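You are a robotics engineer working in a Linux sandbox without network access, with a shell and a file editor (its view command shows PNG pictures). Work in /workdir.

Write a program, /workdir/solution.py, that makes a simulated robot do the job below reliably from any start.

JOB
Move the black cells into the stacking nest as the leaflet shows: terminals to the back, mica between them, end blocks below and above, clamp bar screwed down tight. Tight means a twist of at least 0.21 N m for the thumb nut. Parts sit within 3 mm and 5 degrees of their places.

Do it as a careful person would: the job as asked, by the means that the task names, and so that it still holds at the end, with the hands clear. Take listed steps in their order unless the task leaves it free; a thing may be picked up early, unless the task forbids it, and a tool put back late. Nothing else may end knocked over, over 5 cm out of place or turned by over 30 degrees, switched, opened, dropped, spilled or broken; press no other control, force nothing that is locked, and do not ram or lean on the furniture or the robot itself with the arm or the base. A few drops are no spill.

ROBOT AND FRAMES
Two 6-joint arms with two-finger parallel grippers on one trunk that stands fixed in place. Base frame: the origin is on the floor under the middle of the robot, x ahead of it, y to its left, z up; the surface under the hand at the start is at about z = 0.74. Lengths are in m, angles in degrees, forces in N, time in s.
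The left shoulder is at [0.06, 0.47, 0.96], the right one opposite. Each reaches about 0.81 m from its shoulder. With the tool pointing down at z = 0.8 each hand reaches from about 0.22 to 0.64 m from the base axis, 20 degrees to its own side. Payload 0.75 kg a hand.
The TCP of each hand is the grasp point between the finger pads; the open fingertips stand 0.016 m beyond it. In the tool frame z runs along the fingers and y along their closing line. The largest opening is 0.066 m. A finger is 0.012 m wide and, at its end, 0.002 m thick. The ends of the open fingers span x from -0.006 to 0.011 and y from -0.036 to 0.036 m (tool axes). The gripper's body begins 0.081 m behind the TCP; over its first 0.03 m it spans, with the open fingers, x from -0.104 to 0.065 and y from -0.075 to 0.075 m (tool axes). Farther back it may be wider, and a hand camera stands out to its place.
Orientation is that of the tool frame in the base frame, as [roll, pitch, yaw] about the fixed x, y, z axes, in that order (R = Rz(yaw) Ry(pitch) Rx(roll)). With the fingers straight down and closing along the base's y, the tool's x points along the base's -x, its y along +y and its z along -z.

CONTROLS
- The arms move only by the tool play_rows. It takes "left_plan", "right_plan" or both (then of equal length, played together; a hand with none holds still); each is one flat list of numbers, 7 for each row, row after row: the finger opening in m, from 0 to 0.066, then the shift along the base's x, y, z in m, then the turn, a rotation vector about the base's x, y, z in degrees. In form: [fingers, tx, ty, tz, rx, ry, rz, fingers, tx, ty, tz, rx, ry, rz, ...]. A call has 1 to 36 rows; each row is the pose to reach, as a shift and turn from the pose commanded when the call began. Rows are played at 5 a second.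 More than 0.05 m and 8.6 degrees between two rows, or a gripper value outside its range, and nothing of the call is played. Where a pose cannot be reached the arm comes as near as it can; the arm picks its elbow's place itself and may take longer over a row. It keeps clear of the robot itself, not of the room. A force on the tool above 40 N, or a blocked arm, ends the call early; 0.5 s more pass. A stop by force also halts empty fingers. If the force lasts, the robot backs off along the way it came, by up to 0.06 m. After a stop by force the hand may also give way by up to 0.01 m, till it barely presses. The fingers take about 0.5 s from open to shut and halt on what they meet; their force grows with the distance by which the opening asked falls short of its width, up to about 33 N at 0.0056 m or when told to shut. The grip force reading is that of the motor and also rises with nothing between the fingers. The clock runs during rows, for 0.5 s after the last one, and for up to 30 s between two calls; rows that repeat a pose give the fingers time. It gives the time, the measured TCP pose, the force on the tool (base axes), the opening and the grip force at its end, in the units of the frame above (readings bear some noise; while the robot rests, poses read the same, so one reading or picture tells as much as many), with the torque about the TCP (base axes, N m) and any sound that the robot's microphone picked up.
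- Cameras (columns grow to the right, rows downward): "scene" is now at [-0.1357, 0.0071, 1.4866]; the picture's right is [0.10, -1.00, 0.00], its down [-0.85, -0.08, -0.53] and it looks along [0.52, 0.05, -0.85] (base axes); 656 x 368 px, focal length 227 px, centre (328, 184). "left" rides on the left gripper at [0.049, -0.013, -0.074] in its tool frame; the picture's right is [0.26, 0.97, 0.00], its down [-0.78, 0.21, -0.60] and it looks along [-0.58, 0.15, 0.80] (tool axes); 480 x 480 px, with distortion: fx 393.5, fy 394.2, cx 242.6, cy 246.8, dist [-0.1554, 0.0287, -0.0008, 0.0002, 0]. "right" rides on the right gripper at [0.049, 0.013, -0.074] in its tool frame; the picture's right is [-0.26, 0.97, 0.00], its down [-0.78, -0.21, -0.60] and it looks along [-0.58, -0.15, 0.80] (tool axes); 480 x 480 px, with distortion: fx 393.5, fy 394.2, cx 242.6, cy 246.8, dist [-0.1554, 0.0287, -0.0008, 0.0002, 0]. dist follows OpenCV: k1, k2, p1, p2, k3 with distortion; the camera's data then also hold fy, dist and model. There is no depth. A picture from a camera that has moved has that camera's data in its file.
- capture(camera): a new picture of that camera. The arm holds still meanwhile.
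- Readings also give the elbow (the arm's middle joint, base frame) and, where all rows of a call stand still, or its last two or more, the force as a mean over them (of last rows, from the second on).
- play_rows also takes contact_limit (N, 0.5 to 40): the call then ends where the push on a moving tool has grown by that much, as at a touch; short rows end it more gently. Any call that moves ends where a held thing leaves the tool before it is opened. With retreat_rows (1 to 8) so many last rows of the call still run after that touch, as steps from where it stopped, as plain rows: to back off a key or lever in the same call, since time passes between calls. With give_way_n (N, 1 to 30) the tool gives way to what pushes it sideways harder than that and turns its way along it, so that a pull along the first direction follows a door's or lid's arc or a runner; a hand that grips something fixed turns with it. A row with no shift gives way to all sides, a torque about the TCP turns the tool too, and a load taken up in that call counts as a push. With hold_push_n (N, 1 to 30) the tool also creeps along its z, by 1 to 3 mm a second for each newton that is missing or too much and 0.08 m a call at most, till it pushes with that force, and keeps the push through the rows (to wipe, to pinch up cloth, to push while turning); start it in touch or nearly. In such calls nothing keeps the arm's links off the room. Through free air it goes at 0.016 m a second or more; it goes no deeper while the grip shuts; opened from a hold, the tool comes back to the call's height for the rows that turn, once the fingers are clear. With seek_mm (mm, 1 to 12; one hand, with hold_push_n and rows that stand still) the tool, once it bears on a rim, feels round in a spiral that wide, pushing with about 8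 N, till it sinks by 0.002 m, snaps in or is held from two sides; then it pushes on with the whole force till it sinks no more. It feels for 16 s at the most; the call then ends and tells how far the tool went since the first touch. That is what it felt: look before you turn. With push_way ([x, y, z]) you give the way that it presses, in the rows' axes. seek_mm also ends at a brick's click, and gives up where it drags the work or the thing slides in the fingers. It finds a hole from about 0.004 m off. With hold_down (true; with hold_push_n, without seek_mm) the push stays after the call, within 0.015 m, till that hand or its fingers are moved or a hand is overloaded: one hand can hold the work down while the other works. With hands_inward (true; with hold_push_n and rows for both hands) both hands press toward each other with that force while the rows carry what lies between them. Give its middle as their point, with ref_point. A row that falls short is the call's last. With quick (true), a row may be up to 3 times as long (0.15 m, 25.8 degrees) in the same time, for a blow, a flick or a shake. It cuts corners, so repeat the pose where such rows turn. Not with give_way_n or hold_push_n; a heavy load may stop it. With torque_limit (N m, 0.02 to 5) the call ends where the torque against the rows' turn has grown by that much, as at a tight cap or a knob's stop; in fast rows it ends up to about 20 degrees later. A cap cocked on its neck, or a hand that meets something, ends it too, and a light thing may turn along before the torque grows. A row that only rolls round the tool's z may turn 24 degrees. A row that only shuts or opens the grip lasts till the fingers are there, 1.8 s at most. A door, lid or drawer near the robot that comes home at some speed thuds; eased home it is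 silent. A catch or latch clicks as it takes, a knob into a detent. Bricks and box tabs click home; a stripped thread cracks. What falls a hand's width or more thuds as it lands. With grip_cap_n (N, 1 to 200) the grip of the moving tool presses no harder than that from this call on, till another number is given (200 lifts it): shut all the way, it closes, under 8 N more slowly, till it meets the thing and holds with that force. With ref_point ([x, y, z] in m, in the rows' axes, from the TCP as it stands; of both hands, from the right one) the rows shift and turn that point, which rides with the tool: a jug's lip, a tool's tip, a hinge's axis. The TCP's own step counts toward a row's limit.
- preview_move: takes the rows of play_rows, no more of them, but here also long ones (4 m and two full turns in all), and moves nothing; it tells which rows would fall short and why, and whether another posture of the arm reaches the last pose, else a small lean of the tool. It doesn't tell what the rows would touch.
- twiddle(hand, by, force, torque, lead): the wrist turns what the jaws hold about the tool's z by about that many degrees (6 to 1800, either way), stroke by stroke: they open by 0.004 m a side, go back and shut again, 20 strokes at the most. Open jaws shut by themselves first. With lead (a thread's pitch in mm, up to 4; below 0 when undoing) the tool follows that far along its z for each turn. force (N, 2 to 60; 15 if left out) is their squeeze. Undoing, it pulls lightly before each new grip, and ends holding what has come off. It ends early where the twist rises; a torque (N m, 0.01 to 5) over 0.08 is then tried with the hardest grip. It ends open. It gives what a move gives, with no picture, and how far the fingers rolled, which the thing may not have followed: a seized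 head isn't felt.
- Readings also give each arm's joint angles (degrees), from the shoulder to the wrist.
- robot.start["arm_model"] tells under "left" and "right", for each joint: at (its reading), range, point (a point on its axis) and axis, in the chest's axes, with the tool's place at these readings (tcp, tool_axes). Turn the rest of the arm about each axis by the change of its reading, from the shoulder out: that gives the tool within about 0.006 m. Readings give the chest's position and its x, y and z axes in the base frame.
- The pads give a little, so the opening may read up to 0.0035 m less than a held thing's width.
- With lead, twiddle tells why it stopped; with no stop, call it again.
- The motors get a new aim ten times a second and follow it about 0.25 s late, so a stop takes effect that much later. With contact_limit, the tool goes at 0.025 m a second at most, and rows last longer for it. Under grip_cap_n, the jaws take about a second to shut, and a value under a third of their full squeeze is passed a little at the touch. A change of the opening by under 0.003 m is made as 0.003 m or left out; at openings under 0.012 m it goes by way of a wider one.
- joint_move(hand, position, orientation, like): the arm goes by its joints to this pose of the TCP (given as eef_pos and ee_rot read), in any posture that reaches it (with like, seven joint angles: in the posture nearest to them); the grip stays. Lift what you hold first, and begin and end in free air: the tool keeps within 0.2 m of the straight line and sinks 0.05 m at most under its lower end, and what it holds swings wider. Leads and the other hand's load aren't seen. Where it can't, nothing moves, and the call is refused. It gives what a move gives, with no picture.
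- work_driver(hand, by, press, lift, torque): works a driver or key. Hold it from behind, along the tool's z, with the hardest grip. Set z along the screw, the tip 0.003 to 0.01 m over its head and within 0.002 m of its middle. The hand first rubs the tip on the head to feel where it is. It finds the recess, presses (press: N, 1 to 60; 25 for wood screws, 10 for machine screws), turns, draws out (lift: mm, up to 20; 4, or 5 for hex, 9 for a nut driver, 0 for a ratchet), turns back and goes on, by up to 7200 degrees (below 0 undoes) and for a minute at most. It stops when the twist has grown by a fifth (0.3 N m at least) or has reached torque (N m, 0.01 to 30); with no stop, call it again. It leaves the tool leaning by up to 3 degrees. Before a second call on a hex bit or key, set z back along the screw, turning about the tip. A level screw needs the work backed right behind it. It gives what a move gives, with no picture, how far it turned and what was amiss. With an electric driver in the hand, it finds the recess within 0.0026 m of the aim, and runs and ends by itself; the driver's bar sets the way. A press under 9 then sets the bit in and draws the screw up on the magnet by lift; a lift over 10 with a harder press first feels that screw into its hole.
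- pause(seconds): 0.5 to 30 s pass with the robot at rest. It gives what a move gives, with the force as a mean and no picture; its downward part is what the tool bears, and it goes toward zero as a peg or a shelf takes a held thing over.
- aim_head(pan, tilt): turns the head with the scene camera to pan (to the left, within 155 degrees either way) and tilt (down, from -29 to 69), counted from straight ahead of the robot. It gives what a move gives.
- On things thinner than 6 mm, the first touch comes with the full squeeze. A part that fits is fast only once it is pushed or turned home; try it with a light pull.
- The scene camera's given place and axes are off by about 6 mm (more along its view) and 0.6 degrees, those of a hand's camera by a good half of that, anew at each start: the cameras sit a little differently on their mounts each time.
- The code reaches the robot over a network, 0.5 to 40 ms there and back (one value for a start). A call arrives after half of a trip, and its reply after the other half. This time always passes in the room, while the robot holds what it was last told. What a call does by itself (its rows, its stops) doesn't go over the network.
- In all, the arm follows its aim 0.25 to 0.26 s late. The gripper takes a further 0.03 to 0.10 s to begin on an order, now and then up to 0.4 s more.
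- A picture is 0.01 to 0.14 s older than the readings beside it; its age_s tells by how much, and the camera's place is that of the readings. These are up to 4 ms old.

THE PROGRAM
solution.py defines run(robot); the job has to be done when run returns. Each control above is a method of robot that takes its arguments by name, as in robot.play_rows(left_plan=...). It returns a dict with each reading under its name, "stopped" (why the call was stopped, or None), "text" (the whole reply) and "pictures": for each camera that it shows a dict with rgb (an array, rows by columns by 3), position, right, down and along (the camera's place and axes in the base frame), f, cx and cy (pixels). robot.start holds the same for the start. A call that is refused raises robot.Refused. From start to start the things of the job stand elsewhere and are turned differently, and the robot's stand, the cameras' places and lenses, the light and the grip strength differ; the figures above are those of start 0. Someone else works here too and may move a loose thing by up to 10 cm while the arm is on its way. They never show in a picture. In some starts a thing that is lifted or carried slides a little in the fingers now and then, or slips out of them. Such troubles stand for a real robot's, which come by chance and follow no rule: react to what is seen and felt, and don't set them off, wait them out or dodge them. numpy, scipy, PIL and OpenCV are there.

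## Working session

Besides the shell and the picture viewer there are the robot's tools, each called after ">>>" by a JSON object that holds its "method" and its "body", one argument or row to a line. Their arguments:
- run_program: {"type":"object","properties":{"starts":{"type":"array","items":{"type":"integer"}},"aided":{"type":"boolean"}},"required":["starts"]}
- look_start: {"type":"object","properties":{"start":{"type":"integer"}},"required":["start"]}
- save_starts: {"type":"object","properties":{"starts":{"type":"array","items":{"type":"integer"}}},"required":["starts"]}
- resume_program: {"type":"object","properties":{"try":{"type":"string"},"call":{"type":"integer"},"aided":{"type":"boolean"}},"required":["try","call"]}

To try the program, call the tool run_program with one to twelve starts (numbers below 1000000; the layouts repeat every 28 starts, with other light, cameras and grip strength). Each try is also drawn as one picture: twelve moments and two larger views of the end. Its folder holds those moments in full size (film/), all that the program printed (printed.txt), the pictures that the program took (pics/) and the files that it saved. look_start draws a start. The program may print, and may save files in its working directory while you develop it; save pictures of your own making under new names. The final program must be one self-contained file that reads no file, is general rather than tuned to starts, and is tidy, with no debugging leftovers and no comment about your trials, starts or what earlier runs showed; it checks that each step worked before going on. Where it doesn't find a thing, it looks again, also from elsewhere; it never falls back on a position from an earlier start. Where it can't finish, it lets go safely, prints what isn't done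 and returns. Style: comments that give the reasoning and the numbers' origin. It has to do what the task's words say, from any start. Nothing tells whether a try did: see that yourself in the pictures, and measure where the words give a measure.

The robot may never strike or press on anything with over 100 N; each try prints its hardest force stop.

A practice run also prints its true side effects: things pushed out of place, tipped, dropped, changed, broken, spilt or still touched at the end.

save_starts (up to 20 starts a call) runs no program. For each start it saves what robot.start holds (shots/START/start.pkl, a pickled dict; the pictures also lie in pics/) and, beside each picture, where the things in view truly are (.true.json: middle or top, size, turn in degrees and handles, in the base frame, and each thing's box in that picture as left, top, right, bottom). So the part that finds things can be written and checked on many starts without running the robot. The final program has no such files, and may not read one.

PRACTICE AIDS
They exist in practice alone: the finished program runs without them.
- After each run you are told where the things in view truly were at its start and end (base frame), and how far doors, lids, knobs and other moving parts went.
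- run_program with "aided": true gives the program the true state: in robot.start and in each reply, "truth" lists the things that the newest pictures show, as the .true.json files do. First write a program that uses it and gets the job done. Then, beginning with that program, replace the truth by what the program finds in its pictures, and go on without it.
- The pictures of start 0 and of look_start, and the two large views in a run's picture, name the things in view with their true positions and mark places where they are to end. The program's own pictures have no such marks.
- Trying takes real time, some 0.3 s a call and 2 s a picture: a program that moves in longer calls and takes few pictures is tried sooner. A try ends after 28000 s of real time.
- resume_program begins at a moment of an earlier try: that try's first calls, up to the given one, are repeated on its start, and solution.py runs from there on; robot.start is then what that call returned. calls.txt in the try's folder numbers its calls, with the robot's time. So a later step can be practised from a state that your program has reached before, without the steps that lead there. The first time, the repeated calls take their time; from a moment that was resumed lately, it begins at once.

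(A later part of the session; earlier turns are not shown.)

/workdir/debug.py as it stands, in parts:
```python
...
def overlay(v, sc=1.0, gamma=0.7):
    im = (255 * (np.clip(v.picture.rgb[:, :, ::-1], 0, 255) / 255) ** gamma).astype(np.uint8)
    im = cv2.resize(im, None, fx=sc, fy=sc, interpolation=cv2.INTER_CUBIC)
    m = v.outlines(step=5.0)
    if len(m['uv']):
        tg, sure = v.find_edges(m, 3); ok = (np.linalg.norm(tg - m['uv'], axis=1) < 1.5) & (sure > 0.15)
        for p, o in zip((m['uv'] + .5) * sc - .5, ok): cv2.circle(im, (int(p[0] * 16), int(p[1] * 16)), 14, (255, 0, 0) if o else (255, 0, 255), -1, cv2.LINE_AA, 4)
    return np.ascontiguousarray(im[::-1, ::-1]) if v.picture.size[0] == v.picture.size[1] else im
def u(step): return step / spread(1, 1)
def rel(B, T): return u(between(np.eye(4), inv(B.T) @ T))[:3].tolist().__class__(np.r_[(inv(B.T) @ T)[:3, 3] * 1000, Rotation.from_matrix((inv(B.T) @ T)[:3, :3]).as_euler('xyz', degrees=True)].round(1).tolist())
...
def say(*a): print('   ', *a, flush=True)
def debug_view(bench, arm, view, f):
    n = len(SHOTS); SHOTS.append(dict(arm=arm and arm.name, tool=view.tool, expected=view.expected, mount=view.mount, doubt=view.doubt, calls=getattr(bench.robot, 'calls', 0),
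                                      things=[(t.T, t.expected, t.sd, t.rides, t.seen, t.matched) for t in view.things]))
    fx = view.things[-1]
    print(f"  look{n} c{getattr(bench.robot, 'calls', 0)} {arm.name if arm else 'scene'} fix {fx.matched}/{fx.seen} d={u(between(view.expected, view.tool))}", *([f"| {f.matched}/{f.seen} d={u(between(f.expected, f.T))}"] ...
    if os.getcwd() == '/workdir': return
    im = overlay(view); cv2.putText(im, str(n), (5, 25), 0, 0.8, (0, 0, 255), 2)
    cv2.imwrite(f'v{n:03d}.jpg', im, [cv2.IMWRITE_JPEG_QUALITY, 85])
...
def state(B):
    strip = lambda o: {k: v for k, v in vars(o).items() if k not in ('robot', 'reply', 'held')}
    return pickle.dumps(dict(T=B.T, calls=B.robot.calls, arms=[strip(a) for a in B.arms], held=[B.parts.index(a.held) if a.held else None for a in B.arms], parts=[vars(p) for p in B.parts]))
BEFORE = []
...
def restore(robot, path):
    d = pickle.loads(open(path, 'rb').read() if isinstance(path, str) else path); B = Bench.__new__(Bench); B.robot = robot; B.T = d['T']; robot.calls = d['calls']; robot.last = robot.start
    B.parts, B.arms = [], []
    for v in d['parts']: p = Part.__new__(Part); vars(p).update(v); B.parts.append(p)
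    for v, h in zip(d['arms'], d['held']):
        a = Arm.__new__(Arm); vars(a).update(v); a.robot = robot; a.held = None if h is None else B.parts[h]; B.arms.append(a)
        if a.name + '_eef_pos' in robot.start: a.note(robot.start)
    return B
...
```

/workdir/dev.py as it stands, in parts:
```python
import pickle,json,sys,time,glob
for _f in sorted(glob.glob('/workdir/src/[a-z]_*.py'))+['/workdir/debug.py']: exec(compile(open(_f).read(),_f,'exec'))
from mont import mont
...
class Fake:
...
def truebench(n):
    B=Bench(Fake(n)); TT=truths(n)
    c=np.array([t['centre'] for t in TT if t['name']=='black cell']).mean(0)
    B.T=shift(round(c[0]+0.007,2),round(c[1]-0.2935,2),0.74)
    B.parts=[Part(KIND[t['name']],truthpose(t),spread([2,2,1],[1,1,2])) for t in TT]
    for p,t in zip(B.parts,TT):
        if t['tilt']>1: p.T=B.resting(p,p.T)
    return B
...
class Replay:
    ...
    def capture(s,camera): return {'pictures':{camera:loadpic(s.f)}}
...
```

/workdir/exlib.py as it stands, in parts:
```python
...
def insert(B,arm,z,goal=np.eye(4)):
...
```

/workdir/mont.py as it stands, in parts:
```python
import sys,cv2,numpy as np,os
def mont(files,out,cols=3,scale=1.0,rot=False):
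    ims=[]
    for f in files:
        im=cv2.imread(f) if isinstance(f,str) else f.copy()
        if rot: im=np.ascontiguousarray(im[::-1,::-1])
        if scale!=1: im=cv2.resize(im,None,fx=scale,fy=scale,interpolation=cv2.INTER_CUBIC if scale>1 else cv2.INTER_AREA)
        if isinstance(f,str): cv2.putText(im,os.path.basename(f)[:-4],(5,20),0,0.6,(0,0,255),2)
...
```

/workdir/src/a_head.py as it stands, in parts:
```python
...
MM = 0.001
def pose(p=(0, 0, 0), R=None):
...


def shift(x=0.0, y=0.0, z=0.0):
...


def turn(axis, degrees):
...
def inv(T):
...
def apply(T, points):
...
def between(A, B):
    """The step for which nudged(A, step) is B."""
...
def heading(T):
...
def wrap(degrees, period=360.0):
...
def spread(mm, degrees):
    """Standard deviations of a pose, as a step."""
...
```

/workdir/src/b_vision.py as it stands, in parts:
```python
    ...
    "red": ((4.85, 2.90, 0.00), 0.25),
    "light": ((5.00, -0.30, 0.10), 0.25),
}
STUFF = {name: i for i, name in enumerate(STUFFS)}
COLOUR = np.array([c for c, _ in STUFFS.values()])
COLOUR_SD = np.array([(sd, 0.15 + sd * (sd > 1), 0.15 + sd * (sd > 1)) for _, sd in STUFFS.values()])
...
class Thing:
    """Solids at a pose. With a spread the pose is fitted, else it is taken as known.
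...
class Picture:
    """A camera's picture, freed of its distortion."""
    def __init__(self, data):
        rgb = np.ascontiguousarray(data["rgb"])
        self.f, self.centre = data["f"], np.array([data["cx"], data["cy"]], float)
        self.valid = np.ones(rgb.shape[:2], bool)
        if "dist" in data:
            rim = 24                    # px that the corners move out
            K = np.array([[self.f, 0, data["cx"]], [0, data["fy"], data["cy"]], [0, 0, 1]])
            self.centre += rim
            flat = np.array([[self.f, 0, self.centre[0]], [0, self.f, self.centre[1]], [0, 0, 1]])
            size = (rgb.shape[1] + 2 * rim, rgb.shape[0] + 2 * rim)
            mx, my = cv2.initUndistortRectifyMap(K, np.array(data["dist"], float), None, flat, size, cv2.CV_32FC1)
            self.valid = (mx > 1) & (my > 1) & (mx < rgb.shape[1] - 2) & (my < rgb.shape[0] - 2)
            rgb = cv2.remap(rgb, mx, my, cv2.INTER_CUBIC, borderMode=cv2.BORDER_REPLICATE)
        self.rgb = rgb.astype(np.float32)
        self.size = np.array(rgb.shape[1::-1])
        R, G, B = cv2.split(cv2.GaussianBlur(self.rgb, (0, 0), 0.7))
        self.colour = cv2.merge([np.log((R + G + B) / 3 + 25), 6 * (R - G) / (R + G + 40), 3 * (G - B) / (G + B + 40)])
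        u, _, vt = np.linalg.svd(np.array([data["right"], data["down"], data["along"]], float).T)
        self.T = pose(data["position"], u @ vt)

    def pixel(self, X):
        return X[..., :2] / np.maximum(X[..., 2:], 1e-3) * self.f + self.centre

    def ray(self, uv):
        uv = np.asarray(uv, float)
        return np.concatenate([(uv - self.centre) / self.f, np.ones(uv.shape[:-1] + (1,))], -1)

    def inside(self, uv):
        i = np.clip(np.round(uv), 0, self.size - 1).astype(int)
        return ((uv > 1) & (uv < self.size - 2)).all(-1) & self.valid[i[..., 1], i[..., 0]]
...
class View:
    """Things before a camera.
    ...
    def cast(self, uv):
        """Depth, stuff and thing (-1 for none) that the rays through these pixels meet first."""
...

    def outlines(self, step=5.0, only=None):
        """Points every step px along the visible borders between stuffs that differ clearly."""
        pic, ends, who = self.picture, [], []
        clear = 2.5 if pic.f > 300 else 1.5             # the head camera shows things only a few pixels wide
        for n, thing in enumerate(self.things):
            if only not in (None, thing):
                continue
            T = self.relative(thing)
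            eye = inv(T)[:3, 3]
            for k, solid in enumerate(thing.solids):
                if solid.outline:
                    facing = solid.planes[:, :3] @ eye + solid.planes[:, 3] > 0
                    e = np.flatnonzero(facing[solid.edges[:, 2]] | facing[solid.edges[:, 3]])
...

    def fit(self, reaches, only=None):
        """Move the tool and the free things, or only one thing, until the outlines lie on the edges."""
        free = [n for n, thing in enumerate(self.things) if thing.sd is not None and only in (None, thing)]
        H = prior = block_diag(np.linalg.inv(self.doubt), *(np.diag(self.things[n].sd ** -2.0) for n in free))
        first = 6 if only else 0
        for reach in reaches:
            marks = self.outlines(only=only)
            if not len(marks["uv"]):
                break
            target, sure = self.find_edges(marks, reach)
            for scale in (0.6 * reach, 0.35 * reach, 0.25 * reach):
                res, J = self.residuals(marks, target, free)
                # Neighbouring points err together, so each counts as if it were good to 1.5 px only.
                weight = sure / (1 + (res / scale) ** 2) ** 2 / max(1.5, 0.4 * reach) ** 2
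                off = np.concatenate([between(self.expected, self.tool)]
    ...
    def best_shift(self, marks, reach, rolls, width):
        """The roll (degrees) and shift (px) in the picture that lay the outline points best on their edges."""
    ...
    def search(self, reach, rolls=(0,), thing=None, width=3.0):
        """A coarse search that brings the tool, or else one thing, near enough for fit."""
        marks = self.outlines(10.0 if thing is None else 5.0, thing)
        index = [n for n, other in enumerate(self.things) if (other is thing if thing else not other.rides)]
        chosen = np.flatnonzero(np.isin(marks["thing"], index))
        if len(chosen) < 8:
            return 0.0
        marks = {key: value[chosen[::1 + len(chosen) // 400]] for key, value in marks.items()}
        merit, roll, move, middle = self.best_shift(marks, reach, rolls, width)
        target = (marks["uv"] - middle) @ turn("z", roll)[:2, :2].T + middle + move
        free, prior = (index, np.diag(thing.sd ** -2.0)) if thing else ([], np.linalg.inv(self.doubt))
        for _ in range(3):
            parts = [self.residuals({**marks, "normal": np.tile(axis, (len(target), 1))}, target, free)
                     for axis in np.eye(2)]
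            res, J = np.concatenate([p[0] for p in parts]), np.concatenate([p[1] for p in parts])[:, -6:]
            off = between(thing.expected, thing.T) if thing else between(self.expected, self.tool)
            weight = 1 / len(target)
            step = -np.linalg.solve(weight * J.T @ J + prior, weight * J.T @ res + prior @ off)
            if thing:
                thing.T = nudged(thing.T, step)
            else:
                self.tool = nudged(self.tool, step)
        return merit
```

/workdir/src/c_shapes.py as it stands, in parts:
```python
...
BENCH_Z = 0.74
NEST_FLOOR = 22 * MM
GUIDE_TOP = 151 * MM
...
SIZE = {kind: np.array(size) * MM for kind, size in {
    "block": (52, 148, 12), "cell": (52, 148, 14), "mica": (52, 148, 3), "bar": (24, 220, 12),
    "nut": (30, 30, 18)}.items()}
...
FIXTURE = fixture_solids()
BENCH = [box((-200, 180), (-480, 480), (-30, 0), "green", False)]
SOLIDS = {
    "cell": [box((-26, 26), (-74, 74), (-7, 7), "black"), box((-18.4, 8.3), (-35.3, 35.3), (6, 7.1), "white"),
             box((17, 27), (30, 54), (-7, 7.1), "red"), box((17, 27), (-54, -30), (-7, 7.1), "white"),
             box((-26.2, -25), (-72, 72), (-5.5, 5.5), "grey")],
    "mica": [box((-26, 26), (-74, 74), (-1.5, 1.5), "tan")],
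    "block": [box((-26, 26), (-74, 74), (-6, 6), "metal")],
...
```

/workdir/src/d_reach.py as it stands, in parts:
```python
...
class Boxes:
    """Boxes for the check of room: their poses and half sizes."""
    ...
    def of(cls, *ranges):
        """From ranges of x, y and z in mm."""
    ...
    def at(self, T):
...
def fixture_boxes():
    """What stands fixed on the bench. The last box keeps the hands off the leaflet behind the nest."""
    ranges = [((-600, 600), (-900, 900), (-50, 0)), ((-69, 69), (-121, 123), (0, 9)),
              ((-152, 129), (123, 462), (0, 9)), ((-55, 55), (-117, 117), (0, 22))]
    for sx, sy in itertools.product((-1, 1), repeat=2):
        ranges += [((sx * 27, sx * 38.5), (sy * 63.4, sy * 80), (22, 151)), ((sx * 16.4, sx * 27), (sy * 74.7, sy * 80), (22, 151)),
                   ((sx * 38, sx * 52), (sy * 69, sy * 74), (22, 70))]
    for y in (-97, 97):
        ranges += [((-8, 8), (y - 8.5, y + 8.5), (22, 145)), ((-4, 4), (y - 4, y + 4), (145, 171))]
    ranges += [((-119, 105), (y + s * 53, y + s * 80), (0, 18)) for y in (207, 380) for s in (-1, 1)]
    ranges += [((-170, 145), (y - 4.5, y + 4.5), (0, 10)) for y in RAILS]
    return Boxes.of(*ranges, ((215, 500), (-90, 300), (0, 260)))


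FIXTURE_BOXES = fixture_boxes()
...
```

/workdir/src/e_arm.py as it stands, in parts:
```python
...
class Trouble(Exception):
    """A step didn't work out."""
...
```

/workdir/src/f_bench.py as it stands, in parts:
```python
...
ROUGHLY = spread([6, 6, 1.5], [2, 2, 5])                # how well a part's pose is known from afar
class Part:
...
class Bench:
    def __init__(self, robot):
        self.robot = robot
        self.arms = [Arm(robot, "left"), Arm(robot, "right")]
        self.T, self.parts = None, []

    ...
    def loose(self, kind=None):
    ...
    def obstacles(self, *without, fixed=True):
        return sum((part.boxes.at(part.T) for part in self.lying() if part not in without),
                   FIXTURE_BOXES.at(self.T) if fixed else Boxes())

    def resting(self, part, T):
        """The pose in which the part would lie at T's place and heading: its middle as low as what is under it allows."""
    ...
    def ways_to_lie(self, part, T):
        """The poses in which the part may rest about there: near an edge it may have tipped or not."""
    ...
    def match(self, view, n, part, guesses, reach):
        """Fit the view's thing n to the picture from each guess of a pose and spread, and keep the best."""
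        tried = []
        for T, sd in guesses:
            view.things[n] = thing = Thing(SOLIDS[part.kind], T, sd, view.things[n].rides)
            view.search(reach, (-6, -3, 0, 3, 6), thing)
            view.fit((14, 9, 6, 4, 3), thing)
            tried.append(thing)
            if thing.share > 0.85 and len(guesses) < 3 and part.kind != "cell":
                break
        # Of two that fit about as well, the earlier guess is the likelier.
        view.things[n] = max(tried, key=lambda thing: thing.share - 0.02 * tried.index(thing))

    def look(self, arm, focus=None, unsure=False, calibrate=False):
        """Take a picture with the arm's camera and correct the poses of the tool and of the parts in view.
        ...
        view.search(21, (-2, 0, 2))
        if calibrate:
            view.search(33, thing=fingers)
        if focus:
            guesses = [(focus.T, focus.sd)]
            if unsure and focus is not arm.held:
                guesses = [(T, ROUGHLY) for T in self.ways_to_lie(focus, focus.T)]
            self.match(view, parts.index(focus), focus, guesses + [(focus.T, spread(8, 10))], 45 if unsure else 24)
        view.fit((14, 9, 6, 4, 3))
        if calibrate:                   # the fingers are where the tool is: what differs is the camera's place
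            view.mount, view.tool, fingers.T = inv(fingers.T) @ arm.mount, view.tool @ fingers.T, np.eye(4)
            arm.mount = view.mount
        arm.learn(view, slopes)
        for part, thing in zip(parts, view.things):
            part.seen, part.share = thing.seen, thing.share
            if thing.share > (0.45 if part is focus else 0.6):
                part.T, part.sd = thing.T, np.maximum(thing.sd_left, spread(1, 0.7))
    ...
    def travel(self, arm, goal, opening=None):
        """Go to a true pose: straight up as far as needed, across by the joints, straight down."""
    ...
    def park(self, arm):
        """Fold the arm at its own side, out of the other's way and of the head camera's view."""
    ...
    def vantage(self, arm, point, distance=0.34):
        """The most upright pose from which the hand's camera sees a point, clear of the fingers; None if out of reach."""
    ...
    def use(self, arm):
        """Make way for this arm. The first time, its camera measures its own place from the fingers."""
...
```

```bash
cd /workdir && python3 - <<'E'
s=open('src/b_vision.py').read()
s=s.replace('''        self.T = pose(data["position"], u @ vt)
''','''        self.T = pose(data["position"], u @ vt)
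        # Reaches are given for a hand's camera; the head's shows the bench about four times as coarsely.
        self.scale = 1.0 if "dist" in data else 0.25

    def stuffs(self):
        """The likeliest stuff at each pixel. The bench's green tells the light's strength and cast."""
        green = (self.colour[..., 1] < -0.45) & (abs(self.colour[..., 2] - 0.2) < 0.4) & (self.colour[..., 0] > 4.3)
        light = np.median(self.colour[green], 0) - COLOUR[STUFF["green"]] if green.sum() > 500 else 0
        plain = np.array([STUFF[name] for name in ("green", "orange", "tan", "black", "grey", "metal", "red")])
        return plain[np.argmin([(((self.colour - light - COLOUR[s]) / COLOUR_SD[s]) ** 2).sum(-1) for s in plain], 0)]
''')
s=s.replace('''    def outlines(self, step=5.0, only=None):
        """Points every step px along the visible borders between stuffs that differ clearly."""
        pic, ends, who = self.picture, [], []
        clear = 2.5 if pic.f > 300 else 1.5             # the head camera shows things only a few pixels wide
''','''    def outlines(self, step=5.0, only=None):
        """Points every step px along the visible borders between stuffs that differ clearly."""
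        pic, ends, who = self.picture, [], []
        step, clear = max(step * pic.scale, 2), max(2.5 * pic.scale, 1.5)
''')
s=s.replace('''    def fit(self, reaches, only=None):''','''    def fit(self, only=None):''')
s=s.replace('''        for reach in reaches:
            marks = self.outlines(only=only)''','''        for reach in np.maximum(np.round(self.picture.scale * np.array([14, 9, 6, 4, 3])), 2):
            marks = self.outlines(only=only)''')
s=s.replace("self.best_shift(marks, reach, rolls, width)","self.best_shift(marks, reach * self.picture.scale, rolls, max(width * self.picture.scale, 1.2))")
s=s.replace('''    "light": ((5.00, -0.30, 0.10), 0.25),
''','')
open('src/b_vision.py','w').write(s)
s=open('src/f_bench.py').read()
s=s.replace("view.fit((14, 9, 6, 4, 3), thing)","view.fit(thing)").replace("view.fit((14, 9, 6, 4, 3))","view.fit()")
s=s.replace("self.T, self.parts = None, []","self.T, self.parts, self.backdrop = None, [], Boxes()").replace("FIXTURE_BOXES.at(self.T) if fixed","(FIXTURE_BOXES + self.backdrop).at(self.T) if fixed")
open('src/f_bench.py','w').write(s)
s=open('src/d_reach.py').read()
s=s.replace('''"""What stands fixed on the bench. The last box keeps the hands off the leaflet behind the nest."""''','''"""The bench and what stands fixed on it."""''').replace("Boxes.of(*ranges, ((215, 500), (-90, 300), (0, 260)))","Boxes.of(*ranges)")
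open('src/d_reach.py','w').write(s)
s=open('debug.py').read()
s=s.replace("dict(T=B.T, calls","dict(T=B.T, back=(B.backdrop.T, B.backdrop.half), calls").replace("B.T = d['T'];","B.T = d['T']; B.backdrop = Boxes(*d['back']);")
open('debug.py','w').write(s)
E
git mv 2>/dev/null; cat > src/g_find.py <<'E'


# ---------------------------------------------------------------------------
# Finding the fixture and the parts.
# ---------------------------------------------------------------------------
WANTED = {"cell": 6, "mica": 5, "block": 2, "bar": 1, "nut": 2}
MADE_OF = {"cell": ("black", "red"), "mica": ("tan",), "block": ("metal", "grey", "white"), "bar": ("orange",),
           "nut": ("black",)}
MAP_STEP = 3 * MM
MAP = np.stack(np.meshgrid(np.arange(-0.25, 0.36, MAP_STEP), np.arange(-0.6, 0.6, MAP_STEP), indexing="ij"), -1)
HEAD_DOUBT = np.diag(spread(6, 0.6) ** 2)               # how far off the head camera's given pose is


def find_fixture(picture):
    """The bench frame, from the head camera's picture; None if the fixture doesn't show."""
    best = (-np.inf, None)
    for x, y in itertools.product(np.arange(0.36, 0.62, 0.05), np.arange(-0.25, 0.26, 0.05)):
        fixture = Thing(BENCH + FIXTURE, shift(x, y, BENCH_Z), spread([50, 50, 0.1], [0.01, 0.01, 10]))
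        view = View(picture, [fixture], picture.T, np.eye(4), HEAD_DOUBT / 100)
        best = max(best, (view.search(40, range(-9, 10, 3), fixture, width=6), view), key=lambda pair: pair[0])
    view = best[1].fit().fit()
    return view.things[0].T if view.things[0].share > 0.35 else None


def from_above(bench, view, height):
    """Maps of the bench at a height: the stuff that is seen, the stuff that is foreseen, and what is in sight."""
    picture = view.picture
    X = apply(inv(view.tool @ view.mount) @ bench.T, np.dstack([MAP, np.full(MAP.shape[:2], height)]))
    uv = picture.pixel(X)
    in_sight = picture.inside(uv) & (X[..., 2] > 0)
    seen, foreseen = np.zeros((2,) + in_sight.shape, int)
    seen[in_sight] = picture.stuffs()[tuple(np.round(uv[in_sight]).astype(int).T[::-1])]
    depth, foreseen[in_sight], _ = view.cast(uv[in_sight])
    in_sight[in_sight] = depth > X[in_sight, 2] - 25 * MM
    return seen, foreseen, in_sight


def find_backdrop(bench, view):
    """Boxes for what stands behind the fixture, such as the leaflet: it begins where the green bench ends for long."""
    seen, _, in_sight = from_above(bench, view, 0.0)
    covered = cv2.blur(np.where(in_sight, seen != STUFF["green"], 0.5).astype(np.float32), (9, 1))
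    boxes, depth = Boxes(), round(0.09 / MAP_STEP)      # deeper than any part that lies there
    first = np.searchsorted(MAP[:, 0, 0], 0.14)
    for j in range(0, MAP.shape[1], 10):
        feet = [i for i in range(first, len(MAP) - depth) if covered[i, j] > 0.8 and covered[i:i + depth, j].mean() > 0.9]
        if feet:                        # the leaflet leans back by some 30 degrees; 20 are reckoned with
            boxes += Boxes.of(((0, 60), (-20, 20), (0, 320))).at(shift(*MAP[feet[0], j]) @ turn("y", 20))
    return boxes


def likely_places(kind, maps):
    """Where the maps show a patch of the kind's size and colour that nothing known accounts for: x, y and heading."""
    seen, foreseen, in_sight = maps
    own = [STUFF[name] for name in MADE_OF[kind]]
    evidence = (np.where(np.isin(seen, own), 1.0 - np.isin(foreseen, own), -1.0) * in_sight).astype(np.float32)
    count = int(np.hypot(*SIZE[kind][:2]) / 2 / MAP_STEP) + 7
    offsets = np.stack(np.meshgrid(*[np.arange(-count, count + 1) * MAP_STEP] * 2, indexing="ij"), -1)
    yaws, scores = range(0, 180, 180 if kind == "nut" else 5), []
    for yaw in yaws:
        local = abs(offsets @ turn("z", yaw)[:2, :2])
        beyond = np.hypot(*local.T) - SIZE[kind][0] / 2 if kind == "nut" else (local - SIZE[kind][:2] / 2).max(-1)
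        inside, ring = beyond < -MM, (beyond > 9 * MM) & (beyond < 18 * MM)
        if kind == "cell":              # without its label
            inside &= (local[..., 0] > 20 * MM) | (local[..., 1] > 38 * MM)
        scores.append(cv2.filter2D(evidence, -1, inside / inside.sum(), borderType=cv2.BORDER_CONSTANT)
                      - 1.5 * cv2.filter2D(np.maximum(evidence, 0), -1, ring / ring.sum()))
    score, yaw = np.max(scores, 0), np.array(yaws)[np.argmax(scores, 0)]
    for _ in range(WANTED[kind] + 4):
        best = np.unravel_index(score.argmax(), score.shape)
        if score[best] < 0.2:
            return
        say('  candidate', kind, MAP[best] * 1000, yaw[best], round(float(score[best]), 2))  # DEV
        yield (*MAP[best], yaw[best])
        local = abs((MAP - MAP[best]) @ turn("z", yaw[best])[:2, :2])
        score[(local < 0.8 * SIZE[kind][:2]).all(-1)] = 0


def missing(bench):
    return [kind for kind, count in WANTED.items() if sum(part.kind == kind for part in bench.parts) < count]


def discover(bench, view, level):
    """Add the missing parts that the view shows lying about that high over the bench."""
    for kind in missing(bench):
        eye, top = (view.tool @ view.mount)[:3, 3], level + SIZE[kind][2]
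        for x, y, yaw in likely_places(kind, from_above(bench, view, top)):
            part, T = Part(kind, None, ROUGHLY), bench.T @ shift(x, y, top) @ turn("z", yaw)
            sight = T[:3, 3] - eye
            for _ in range(2):          # along the line of sight to the height at which it rests
                part.T = bench.resting(part, T)
                T[:3, 3] += sight * np.clip(part.T[2, 3] + part.size[2] / 2 - T[2, 3], -0.012, 0.012) / sight[2]
            if abs(part.T[2, 3] + part.size[2] / 2 - T[2, 3]) > 12 * MM:
                part.T = pose(T[:3, 3] - (0, 0, part.size[2] / 2), T[:3, :3])
            view.things.insert(0, Thing([], np.eye(4)))
            bench.match(view, 0, part, [(T, ROUGHLY) for T in bench.ways_to_lie(part, part.T)], 20)
            thing = view.things[0]
            say('    fit', thing.matched, thing.seen, rel(bench, thing.T))  # DEV
            if thing.share > 0.45:
                part.T = thing.T
                bench.parts.append(part)
                if kind not in missing(bench):
                    break
            else:
                view.things.pop(0)


def head_view(bench):
    picture = Picture(bench.robot.capture(camera="scene")["pictures"]["scene"])
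    if bench.T is None:
        bench.T = find_fixture(picture)
        if bench.T is None:
            return None
    things = [Thing(SOLIDS[part.kind], part.T) for part in bench.parts] + [Thing(BENCH + FIXTURE, bench.T)]
    view = View(picture, things, picture.T, np.eye(4), HEAD_DOUBT)
    view.search(16)
    return view.fit()


def survey(bench):
    """Find all loose parts anew: with the head camera, and what that doesn't show with those of the hands."""
    for arm in bench.arms:
        bench.park(arm)
    bench.parts = [part for part in bench.parts if part.placed]
    levels = [8 * MM]
    if bench.parts:                     # a part that has slipped may also lie on the stack or across the guides
        levels += [max(part.T[2, 3] + part.size[2] / 2 for part in bench.parts) - bench.T[2, 3]]
    levels += [GUIDE_TOP, NEST_FLOOR + 8 * MM]
    for pan, tilt in ((0, 50), (15, 62), (-15, 40)):
        bench.robot.aim_head(pan=pan, tilt=tilt)
        view = head_view(bench)
        if view:
            break
    else:
        raise Trouble("the stacking nest isn't to be seen")
    discover(bench, view, levels[0])
    bench.backdrop = find_backdrop(bench, view)
    for level in levels[1:]:
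        discover(bench, view, level)
    debug_view(bench, None, view, None)  # DEV
    left, right = bench.arms
    for arm, x, y in ((left, 110, 0), (right, 110, -50), (right, 100, -300), (right, -120, -300), (right, -120, 0),
                      (left, -120, 50), (left, -120, 300), (left, 100, 300)):
        T = bench.vantage(arm, apply(bench.T, (x * MM, y * MM, 0)))
        if missing(bench) and T is not None:
            bench.use(arm)
            bench.travel(arm, T, 0.066)
            view = bench.look(arm)
            for level in levels:
                discover(bench, view, level)
    if missing(bench):
        raise Trouble("not found: " + ", ".join(missing(bench)))
E
cat > sv2.py <<'E'
from dev import *
import dev
verbose='-v' in sys.argv
if not verbose: dev.say=lambda *a:None
ims=[]
for n in map(int,[a for a in sys.argv[1:] if a!='-v']):
    TB=truebench(n); B=Bench(Fake(n)); pic=B.robot.start['pictures']['scene']; B.robot.capture=lambda camera:{'pictures':{'scene':pic}}
    t0=time.time(); v=head_view(B); t1=time.time()
    if v is None: print(n,'NO FIXTURE'); continue
    discover(B,v,0.008); B.backdrop=find_backdrop(B,v)
    print(n,'bench',u(between(TB.T,B.T)),v.things[-1].matched,v.things[-1].seen,'missing',missing(B),'t',round(t1-t0,1),round(time.time()-t1,1))
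    for p in B.parts:
        T=TB.T@inv(B.T)@p.T; o=min(TB.loose(p.kind),key=lambda o:np.linalg.norm(o.T[:3,3]-T[:3,3])); d=(T[:3,3]-o.T[:3,3])*1000; dy=wrap(heading(T)-heading(o.T),360 if p.kind=='cell' else 180)*(p.kind!='nut'); dt=np.degrees(np.arccos(min(1,T[:3,2]@o.T[:3,2])))
        if abs(d).max()>6 or abs(dy)>4 or dt>4: print('     off',p.kind,rel(B,p.T),d,round(dy),round(dt))
    im=overlay(v,2,1); 
    for T in B.backdrop.T:
        p=v.picture.pixel(apply(inv(v.tool)@B.T@T,[-0.03,0,-0.16]))*2; cv2.circle(im,(int(p[0]),int(p[1])),3,(0,0,255),-1)
    c=(v.picture.pixel(apply(inv(v.tool)@B.T,[0,0,0]))*2).astype(int); im=cv2.copyMakeBorder(im,400,400,400,400,0)[c[1]+400-160:c[1]+400+130,c[0]+400-300:c[0]+400+300]; ims.append(im)
mont(ims[:12],'tmp/a.png',3)
E
python3 sv2.py 0 1 3 5 6 7 12 15 17 22 25 27
```

```text
0 bench [-2.   2.4  0.  -0.   0.   0.4] 260 484 missing [] t 1.4 2.7
     off cell [-103.5, 205.9, 25.0, 0.0, 0.1, -0.1] [-6.5 -1.1  2. ] 0 0
     off cell [-111.5, 377.4, 25.0, 0.2, 0.1, 176.2] [-14.5  -2.6   2. ] 176 0
     off cell [-13.4, 376.9, 25.3, -0.3, 0.1, -2.8] [-6.4 -3.1  2.3] -3 0
     off cell [69.4, 375.7, 25.5, 0.2, -0.0, -178.7] [-13.6  -4.3   2.5] 1 0
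     off cell [-17.4, 204.9, 25.4, 0.0, -0.0, 179.8] [-10.4  -2.1   2.4] 0 0
     off cell [73.6, 204.9, 25.4, -0.2, 0.1, -4.4] [-9.4 -2.1  2.4] -4 0
     off mica [22.2, -390.6, 11.8, 0.1, 0.2, 3.3] [-6.8  2.4  0.3] 1 0
     off mica [13.7, -212.6, 11.7, 0.2, 0.3, -0.6] [-6.3 -0.6  0.2] 0 0
     off block [116.3, -218.2, 16.1, 0.1, -0.0, 176.2] [-7.7 -0.2  0.1] -2 0
     off nut [-168.2, 2.2, 9.1, 0.0, 0.0, 0.0] [-6.2  0.2  0.1] 0 0
1 bench [ 10.7 -10.8   0.   -0.    0.    0.2] 268 503 missing ['cell'] t 1.4 2.6
     off cell [-105.0, 211.0, 25.4, 0.3, 0.3, 1.8] [-8.   4.   2.4] 2 0
     off cell [-106.1, 384.4, 25.5, -0.5, 0.2, -1.1] [-9.1  4.4  2.5] -1 1
     off cell [-27.2, 383.5, 25.2, 0.1, -0.1, 175.4] [-20.2   3.5   2.2] 175 0
     off mica [-154.2, -391.0, 11.5, 0.1, -0.0, 3.4] [-6.2 -3.   0. ] 0 0
     off block [-160.2, -214.2, 16.2, 0.1, -0.1, 175.1] [-7.2  0.8  0.2] -1 0
     off nut [-181.1, 163.3, 8.9, -0.0, -0.0, -0.0] [-6.1  5.3 -0.1] 0 0
     off nut [-171.6, -35.2, 9.2, -0.0, 0.0, 0.0] [-8.6  3.8  0.2] 0 0
3 bench [ 7.2  6.5  0.   0.   0.  -0.1] 336 629 missing ['block'] t 1.6 2.9
     off cell [73.2, 376.9, 25.5, -0.1, -0.2, -179.7] [-9.8 -3.1  2.5] 0 0
     off cell [-14.3, 204.5, 25.4, -0.0, -0.2, 180.0] [-7.3 -2.5  2.4] 0 0
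     off cell [76.5, 204.0, 25.3, -0.6, 0.0, -1.9] [-6.5 -3.   2.3] -2 1
     off block [-168.4, -206.3, 15.7, -0.1, -19.6, 1.0] [-6.4 -0.3 -0.3] 0 20
     off nut [86.4, 52.0, 14.1, -0.0, 16.7, 0.0] [-14.6  -1.    5.1] 0 17
5 bench [ 7.3 -3.   0.  -0.  -0.   0.1] 265 472 missing ['cell', 'mica', 'bar'] t 1.4 2.4
     off cell [-102.4, 387.1, 25.4, -0.1, 0.1, -2.3] [-5.4  7.1  2.4] -2 0
     off cell [-103.5, 211.7, 25.2, -0.3, 0.3, -1.7] [-6.5  4.7  2.2] -2 0
     off cell [71.9, 384.6, 25.5, -0.1, -0.2, 179.2] [-11.1   4.6   2.5] -1 0
     off mica [16.8, -217.4, 11.8, 0.4, -0.2, 177.6] [-7.2  0.6  0.3] -1 0
     off block [-177.9, -215.1, 13.5, 0.1, -15.5, -1.4] [-9.9 -1.1 -2.5] 1 16
     off block [121.0, -185.5, 15.0, -5.9, -2.8, 156.0] [-4.  -0.5 -1. ] -1 7
     off nut [-7.2, 266.9, 27.2, -0.0, -0.0, 0.0] [167.8 173.9  18.2] 0 0
     off nut [74.0, 147.8, 27.1, 0.0, -0.0, -0.0] [249.   54.8  18.1] 0 0
6 bench [16.8 -0.7  0.  -0.   0.  -0.2] 325 595 missing [] t 1.7 2.9
     off cell [72.5, 377.8, 25.5, -0.1, -0.2, -179.8] [-10.5  -2.2   2.5] 0 0
     off cell [-103.7, 206.2, 25.3, -0.1, 0.4, -0.3] [-6.7 -0.8  2.3] 0 0
     off cell [-15.0, 206.1, 25.5, -0.0, 0.1, -179.9] [-8.  -0.9  2.5] 0 0
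     off cell [76.9, 206.5, 25.4, -0.4, 0.3, -2.3] [-6.1 -0.5  2.4] -2 1
     off mica [-163.2, -413.9, 9.6, -6.1, 0.4, 0.2] [-7.2  1.1  0.1] 0 1
     off mica [-75.4, -384.9, 11.6, 0.3, 0.4, 1.7] [-7.4  1.1  0.1] 0 0
     off mica [34.7, -382.0, 11.6, -0.0, -0.5, 174.5] [-6.3  0.   0.1] 0 0
     off block [-160.0, -213.5, 15.9, -1.2, -16.9, 4.3] [-9.   0.5 -0.1] -1 17
     off block [108.1, -210.0, 16.2, -0.0, -0.1, -0.2] [-6.9 -0.   0.2] 0 0
     off nut [-166.4, 71.2, 9.2, 0.0, 0.0, -0.0] [-6.4  1.2  0.2] 0 0
     off nut [98.5, -336.5, 19.1, -31.3, 0.0, -0.0] [ 258.5 -406.5   10.1] 0 31
7 bench [ 8.7  7.5  0.  -0.   0.  -0.3] 268 487 missing [] t 1.4 2.5
     off cell [-15.8, 209.9, 25.3, -0.0, -0.0, 177.1] [-8.8  2.9  2.3] -3 0
     off cell [59.1, 327.5, 30.2, -11.4, -0.0, 5.2] [-23.9 -52.5   7.2] -175 11
     off block [147.8, -178.0, 15.5, 3.0, 11.1, 6.8] [-2.2  4.   1.9] 6 12
12 bench [11.  23.2  0.   0.   0.   0.7] 361 623 missing ['block'] t 1.8 2.6
     off cell [-103.2, 206.3, 25.1, 0.2, 0.3, 0.0] [-6.2 -0.7  2.1] 0 0
     off cell [74.6, 380.8, 25.5, -0.0, -0.2, -179.9] [-8.4  0.8  2.5] 0 0
     off cell [-14.6, 206.8, 25.5, -0.2, 0.1, -179.0] [-7.6 -0.2  2.5] 1 0
     off mica [-152.1, -384.7, 11.6, -0.2, 0.6, 0.7] [-6.1  0.3  0.1] 0 1
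     off block [-146.8, -210.5, 16.2, 0.1, -0.1, 0.2] [-6.8 -0.5  0.2] 0 0
15 bench [ 7.2  1.9 -0.   0.   0.   0.4] 380 669 missing ['cell', 'mica'] t 1.7 2.6
     off cell [74.1, 376.4, 25.6, -0.2, -0.1, -178.2] [-8.9 -3.6  2.6] 2 0
     off cell [75.7, 205.5, 25.3, -0.3, 0.2, -3.2] [-7.3 -1.5  2.3] -3 0
     off block [181.2, 9.4, 6.8, 0.1, 0.5, -0.7] [ -4.8 210.4   0.8] -12 0
     off nut [-9.1, 259.9, 27.2, 0.0, -0.0, 0.0] [-119.1  287.9   18.2] 0 0
17 bench [20.3  4.6  0.  -0.   0.  -0. ] 270 508 missing ['cell', 'mica'] t 1.5 2.7
     off cell [-104.3, 206.4, 25.0, 0.2, 0.1, -0.3] [-7.3 -0.6  2. ] 0 0
     off cell [-103.5, 377.5, 25.1, 0.1, 0.2, -0.6] [-6.5 -2.5  2.1] -1 0
     off cell [-21.3, 207.4, 25.4, 0.2, -0.1, -174.8] [-14.3   0.4   2.4] 5 0
     off cell [59.2, 322.4, 24.3, -6.9, 0.1, 5.5] [-23.8 -57.6   1.3] -174 7
     off block [104.3, -214.3, 16.3, 0.2, 0.0, 176.5] [-2.7 -6.3  0.3] -1 0
     off nut [69.7, 147.7, 27.8, -30.5, 0.0, -0.0] [-40.3 223.7  18.8] 0 31
22 bench [12.6 -3.5  0.  -0.  -0.   0.7] 272 497 missing [] t 1.5 2.8
     off cell [72.6, 382.3, 25.5, -0.1, -0.2, 178.9] [-10.4   2.3   2.5] -1 0
     off cell [-62.1, 155.6, 36.2, -8.9, -0.0, -94.3] [ 34.9 -51.4  13.2] -94 9
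     off mica [18.2, -388.7, 11.8, 0.2, -0.1, 175.2] [-6.8 -3.7  0.3] 0 0
     off mica [-70.8, -207.4, 11.7, -0.3, 0.2, 1.0] [-6.8  0.6  0.2] 0 0
     off mica [-72.1, -383.9, 11.6, 0.1, 0.2, 2.9] [-8.1 -1.9  0.1] 0 0
     off mica [-154.8, -416.9, 9.6, -6.0, 0.0, -1.0] [-8.8 -1.9  0.1] 1 1
     off block [167.6, 12.3, 6.4, 0.1, 0.3, -0.6] [ 11.6 232.3  -5.9] 27 5
     off bar [-113.1, 3.4, 6.2, 0.0, 0.0, 0.3] [-6.1  3.4  0.2] 0 0
     off nut [-184.8, 82.2, 9.1, 0.0, 0.0, 0.0] [-6.8  4.2  0.1] 0 0
     off nut [-7.7, 266.2, 27.1, 0.0, -0.0, 0.0] [170.3 188.2  18.1] 0 0
25 bench [ 5.   5.1 -0.   0.   0.   0.1] 337 599 missing [] t 1.4 2.7
     off cell [-14.0, 378.9, 25.7, -0.6, 0.1, -1.4] [-7.  -1.1  2.7] -1 1
     off cell [76.8, 206.8, 25.3, -0.3, 0.1, -2.5] [-6.2 -0.2  2.3] -3 0
     off cell [69.5, 378.0, 25.4, 0.0, -0.2, -175.2] [-13.5  -2.    2.4] 5 0
     off cell [-14.9, 206.2, 25.3, -0.4, -0.2, -178.9] [-7.9 -0.8  2.3] 1 0
     off block [-126.4, -192.1, 14.2, 6.1, 0.1, 1.4] [-3.4 -0.1 -1.8] 1 6
     off block [189.4, 302.5, 6.3, 0.2, 0.2, 4.0] [-22.6 477.5   0.3] 34 0
     off nut [-172.4, -67.4, 9.0, -0.0, 0.0, 0.0] [-7.4  1.6  0. ] 0 0
27 bench [15.9 -3.1  0.  -0.   0.  -0.5] 377 694 missing ['cell', 'mica', 'block'] t 1.7 2.8
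     off cell [-14.0, 205.9, 25.5, -0.0, -0.1, 180.0] [-7.  -1.1  2.5] 0 0
     off mica [-138.1, -378.4, 11.6, 0.2, -0.3, 176.5] [-6.1  0.6  0.1] -1 0
     off block [-157.1, -182.6, 16.0, 0.3, 0.2, 12.7] [-6.1  3.4  0. ] 2 0
     off nut [-191.3, 209.3, 9.0, -0.0, 0.0, -0.0] [-7.3  0.3  0. ] 0 0
     off nut [72.8, 154.1, 27.4, 0.0, 0.0, 0.0] [256.8 -54.9  18.4] 0 0
```

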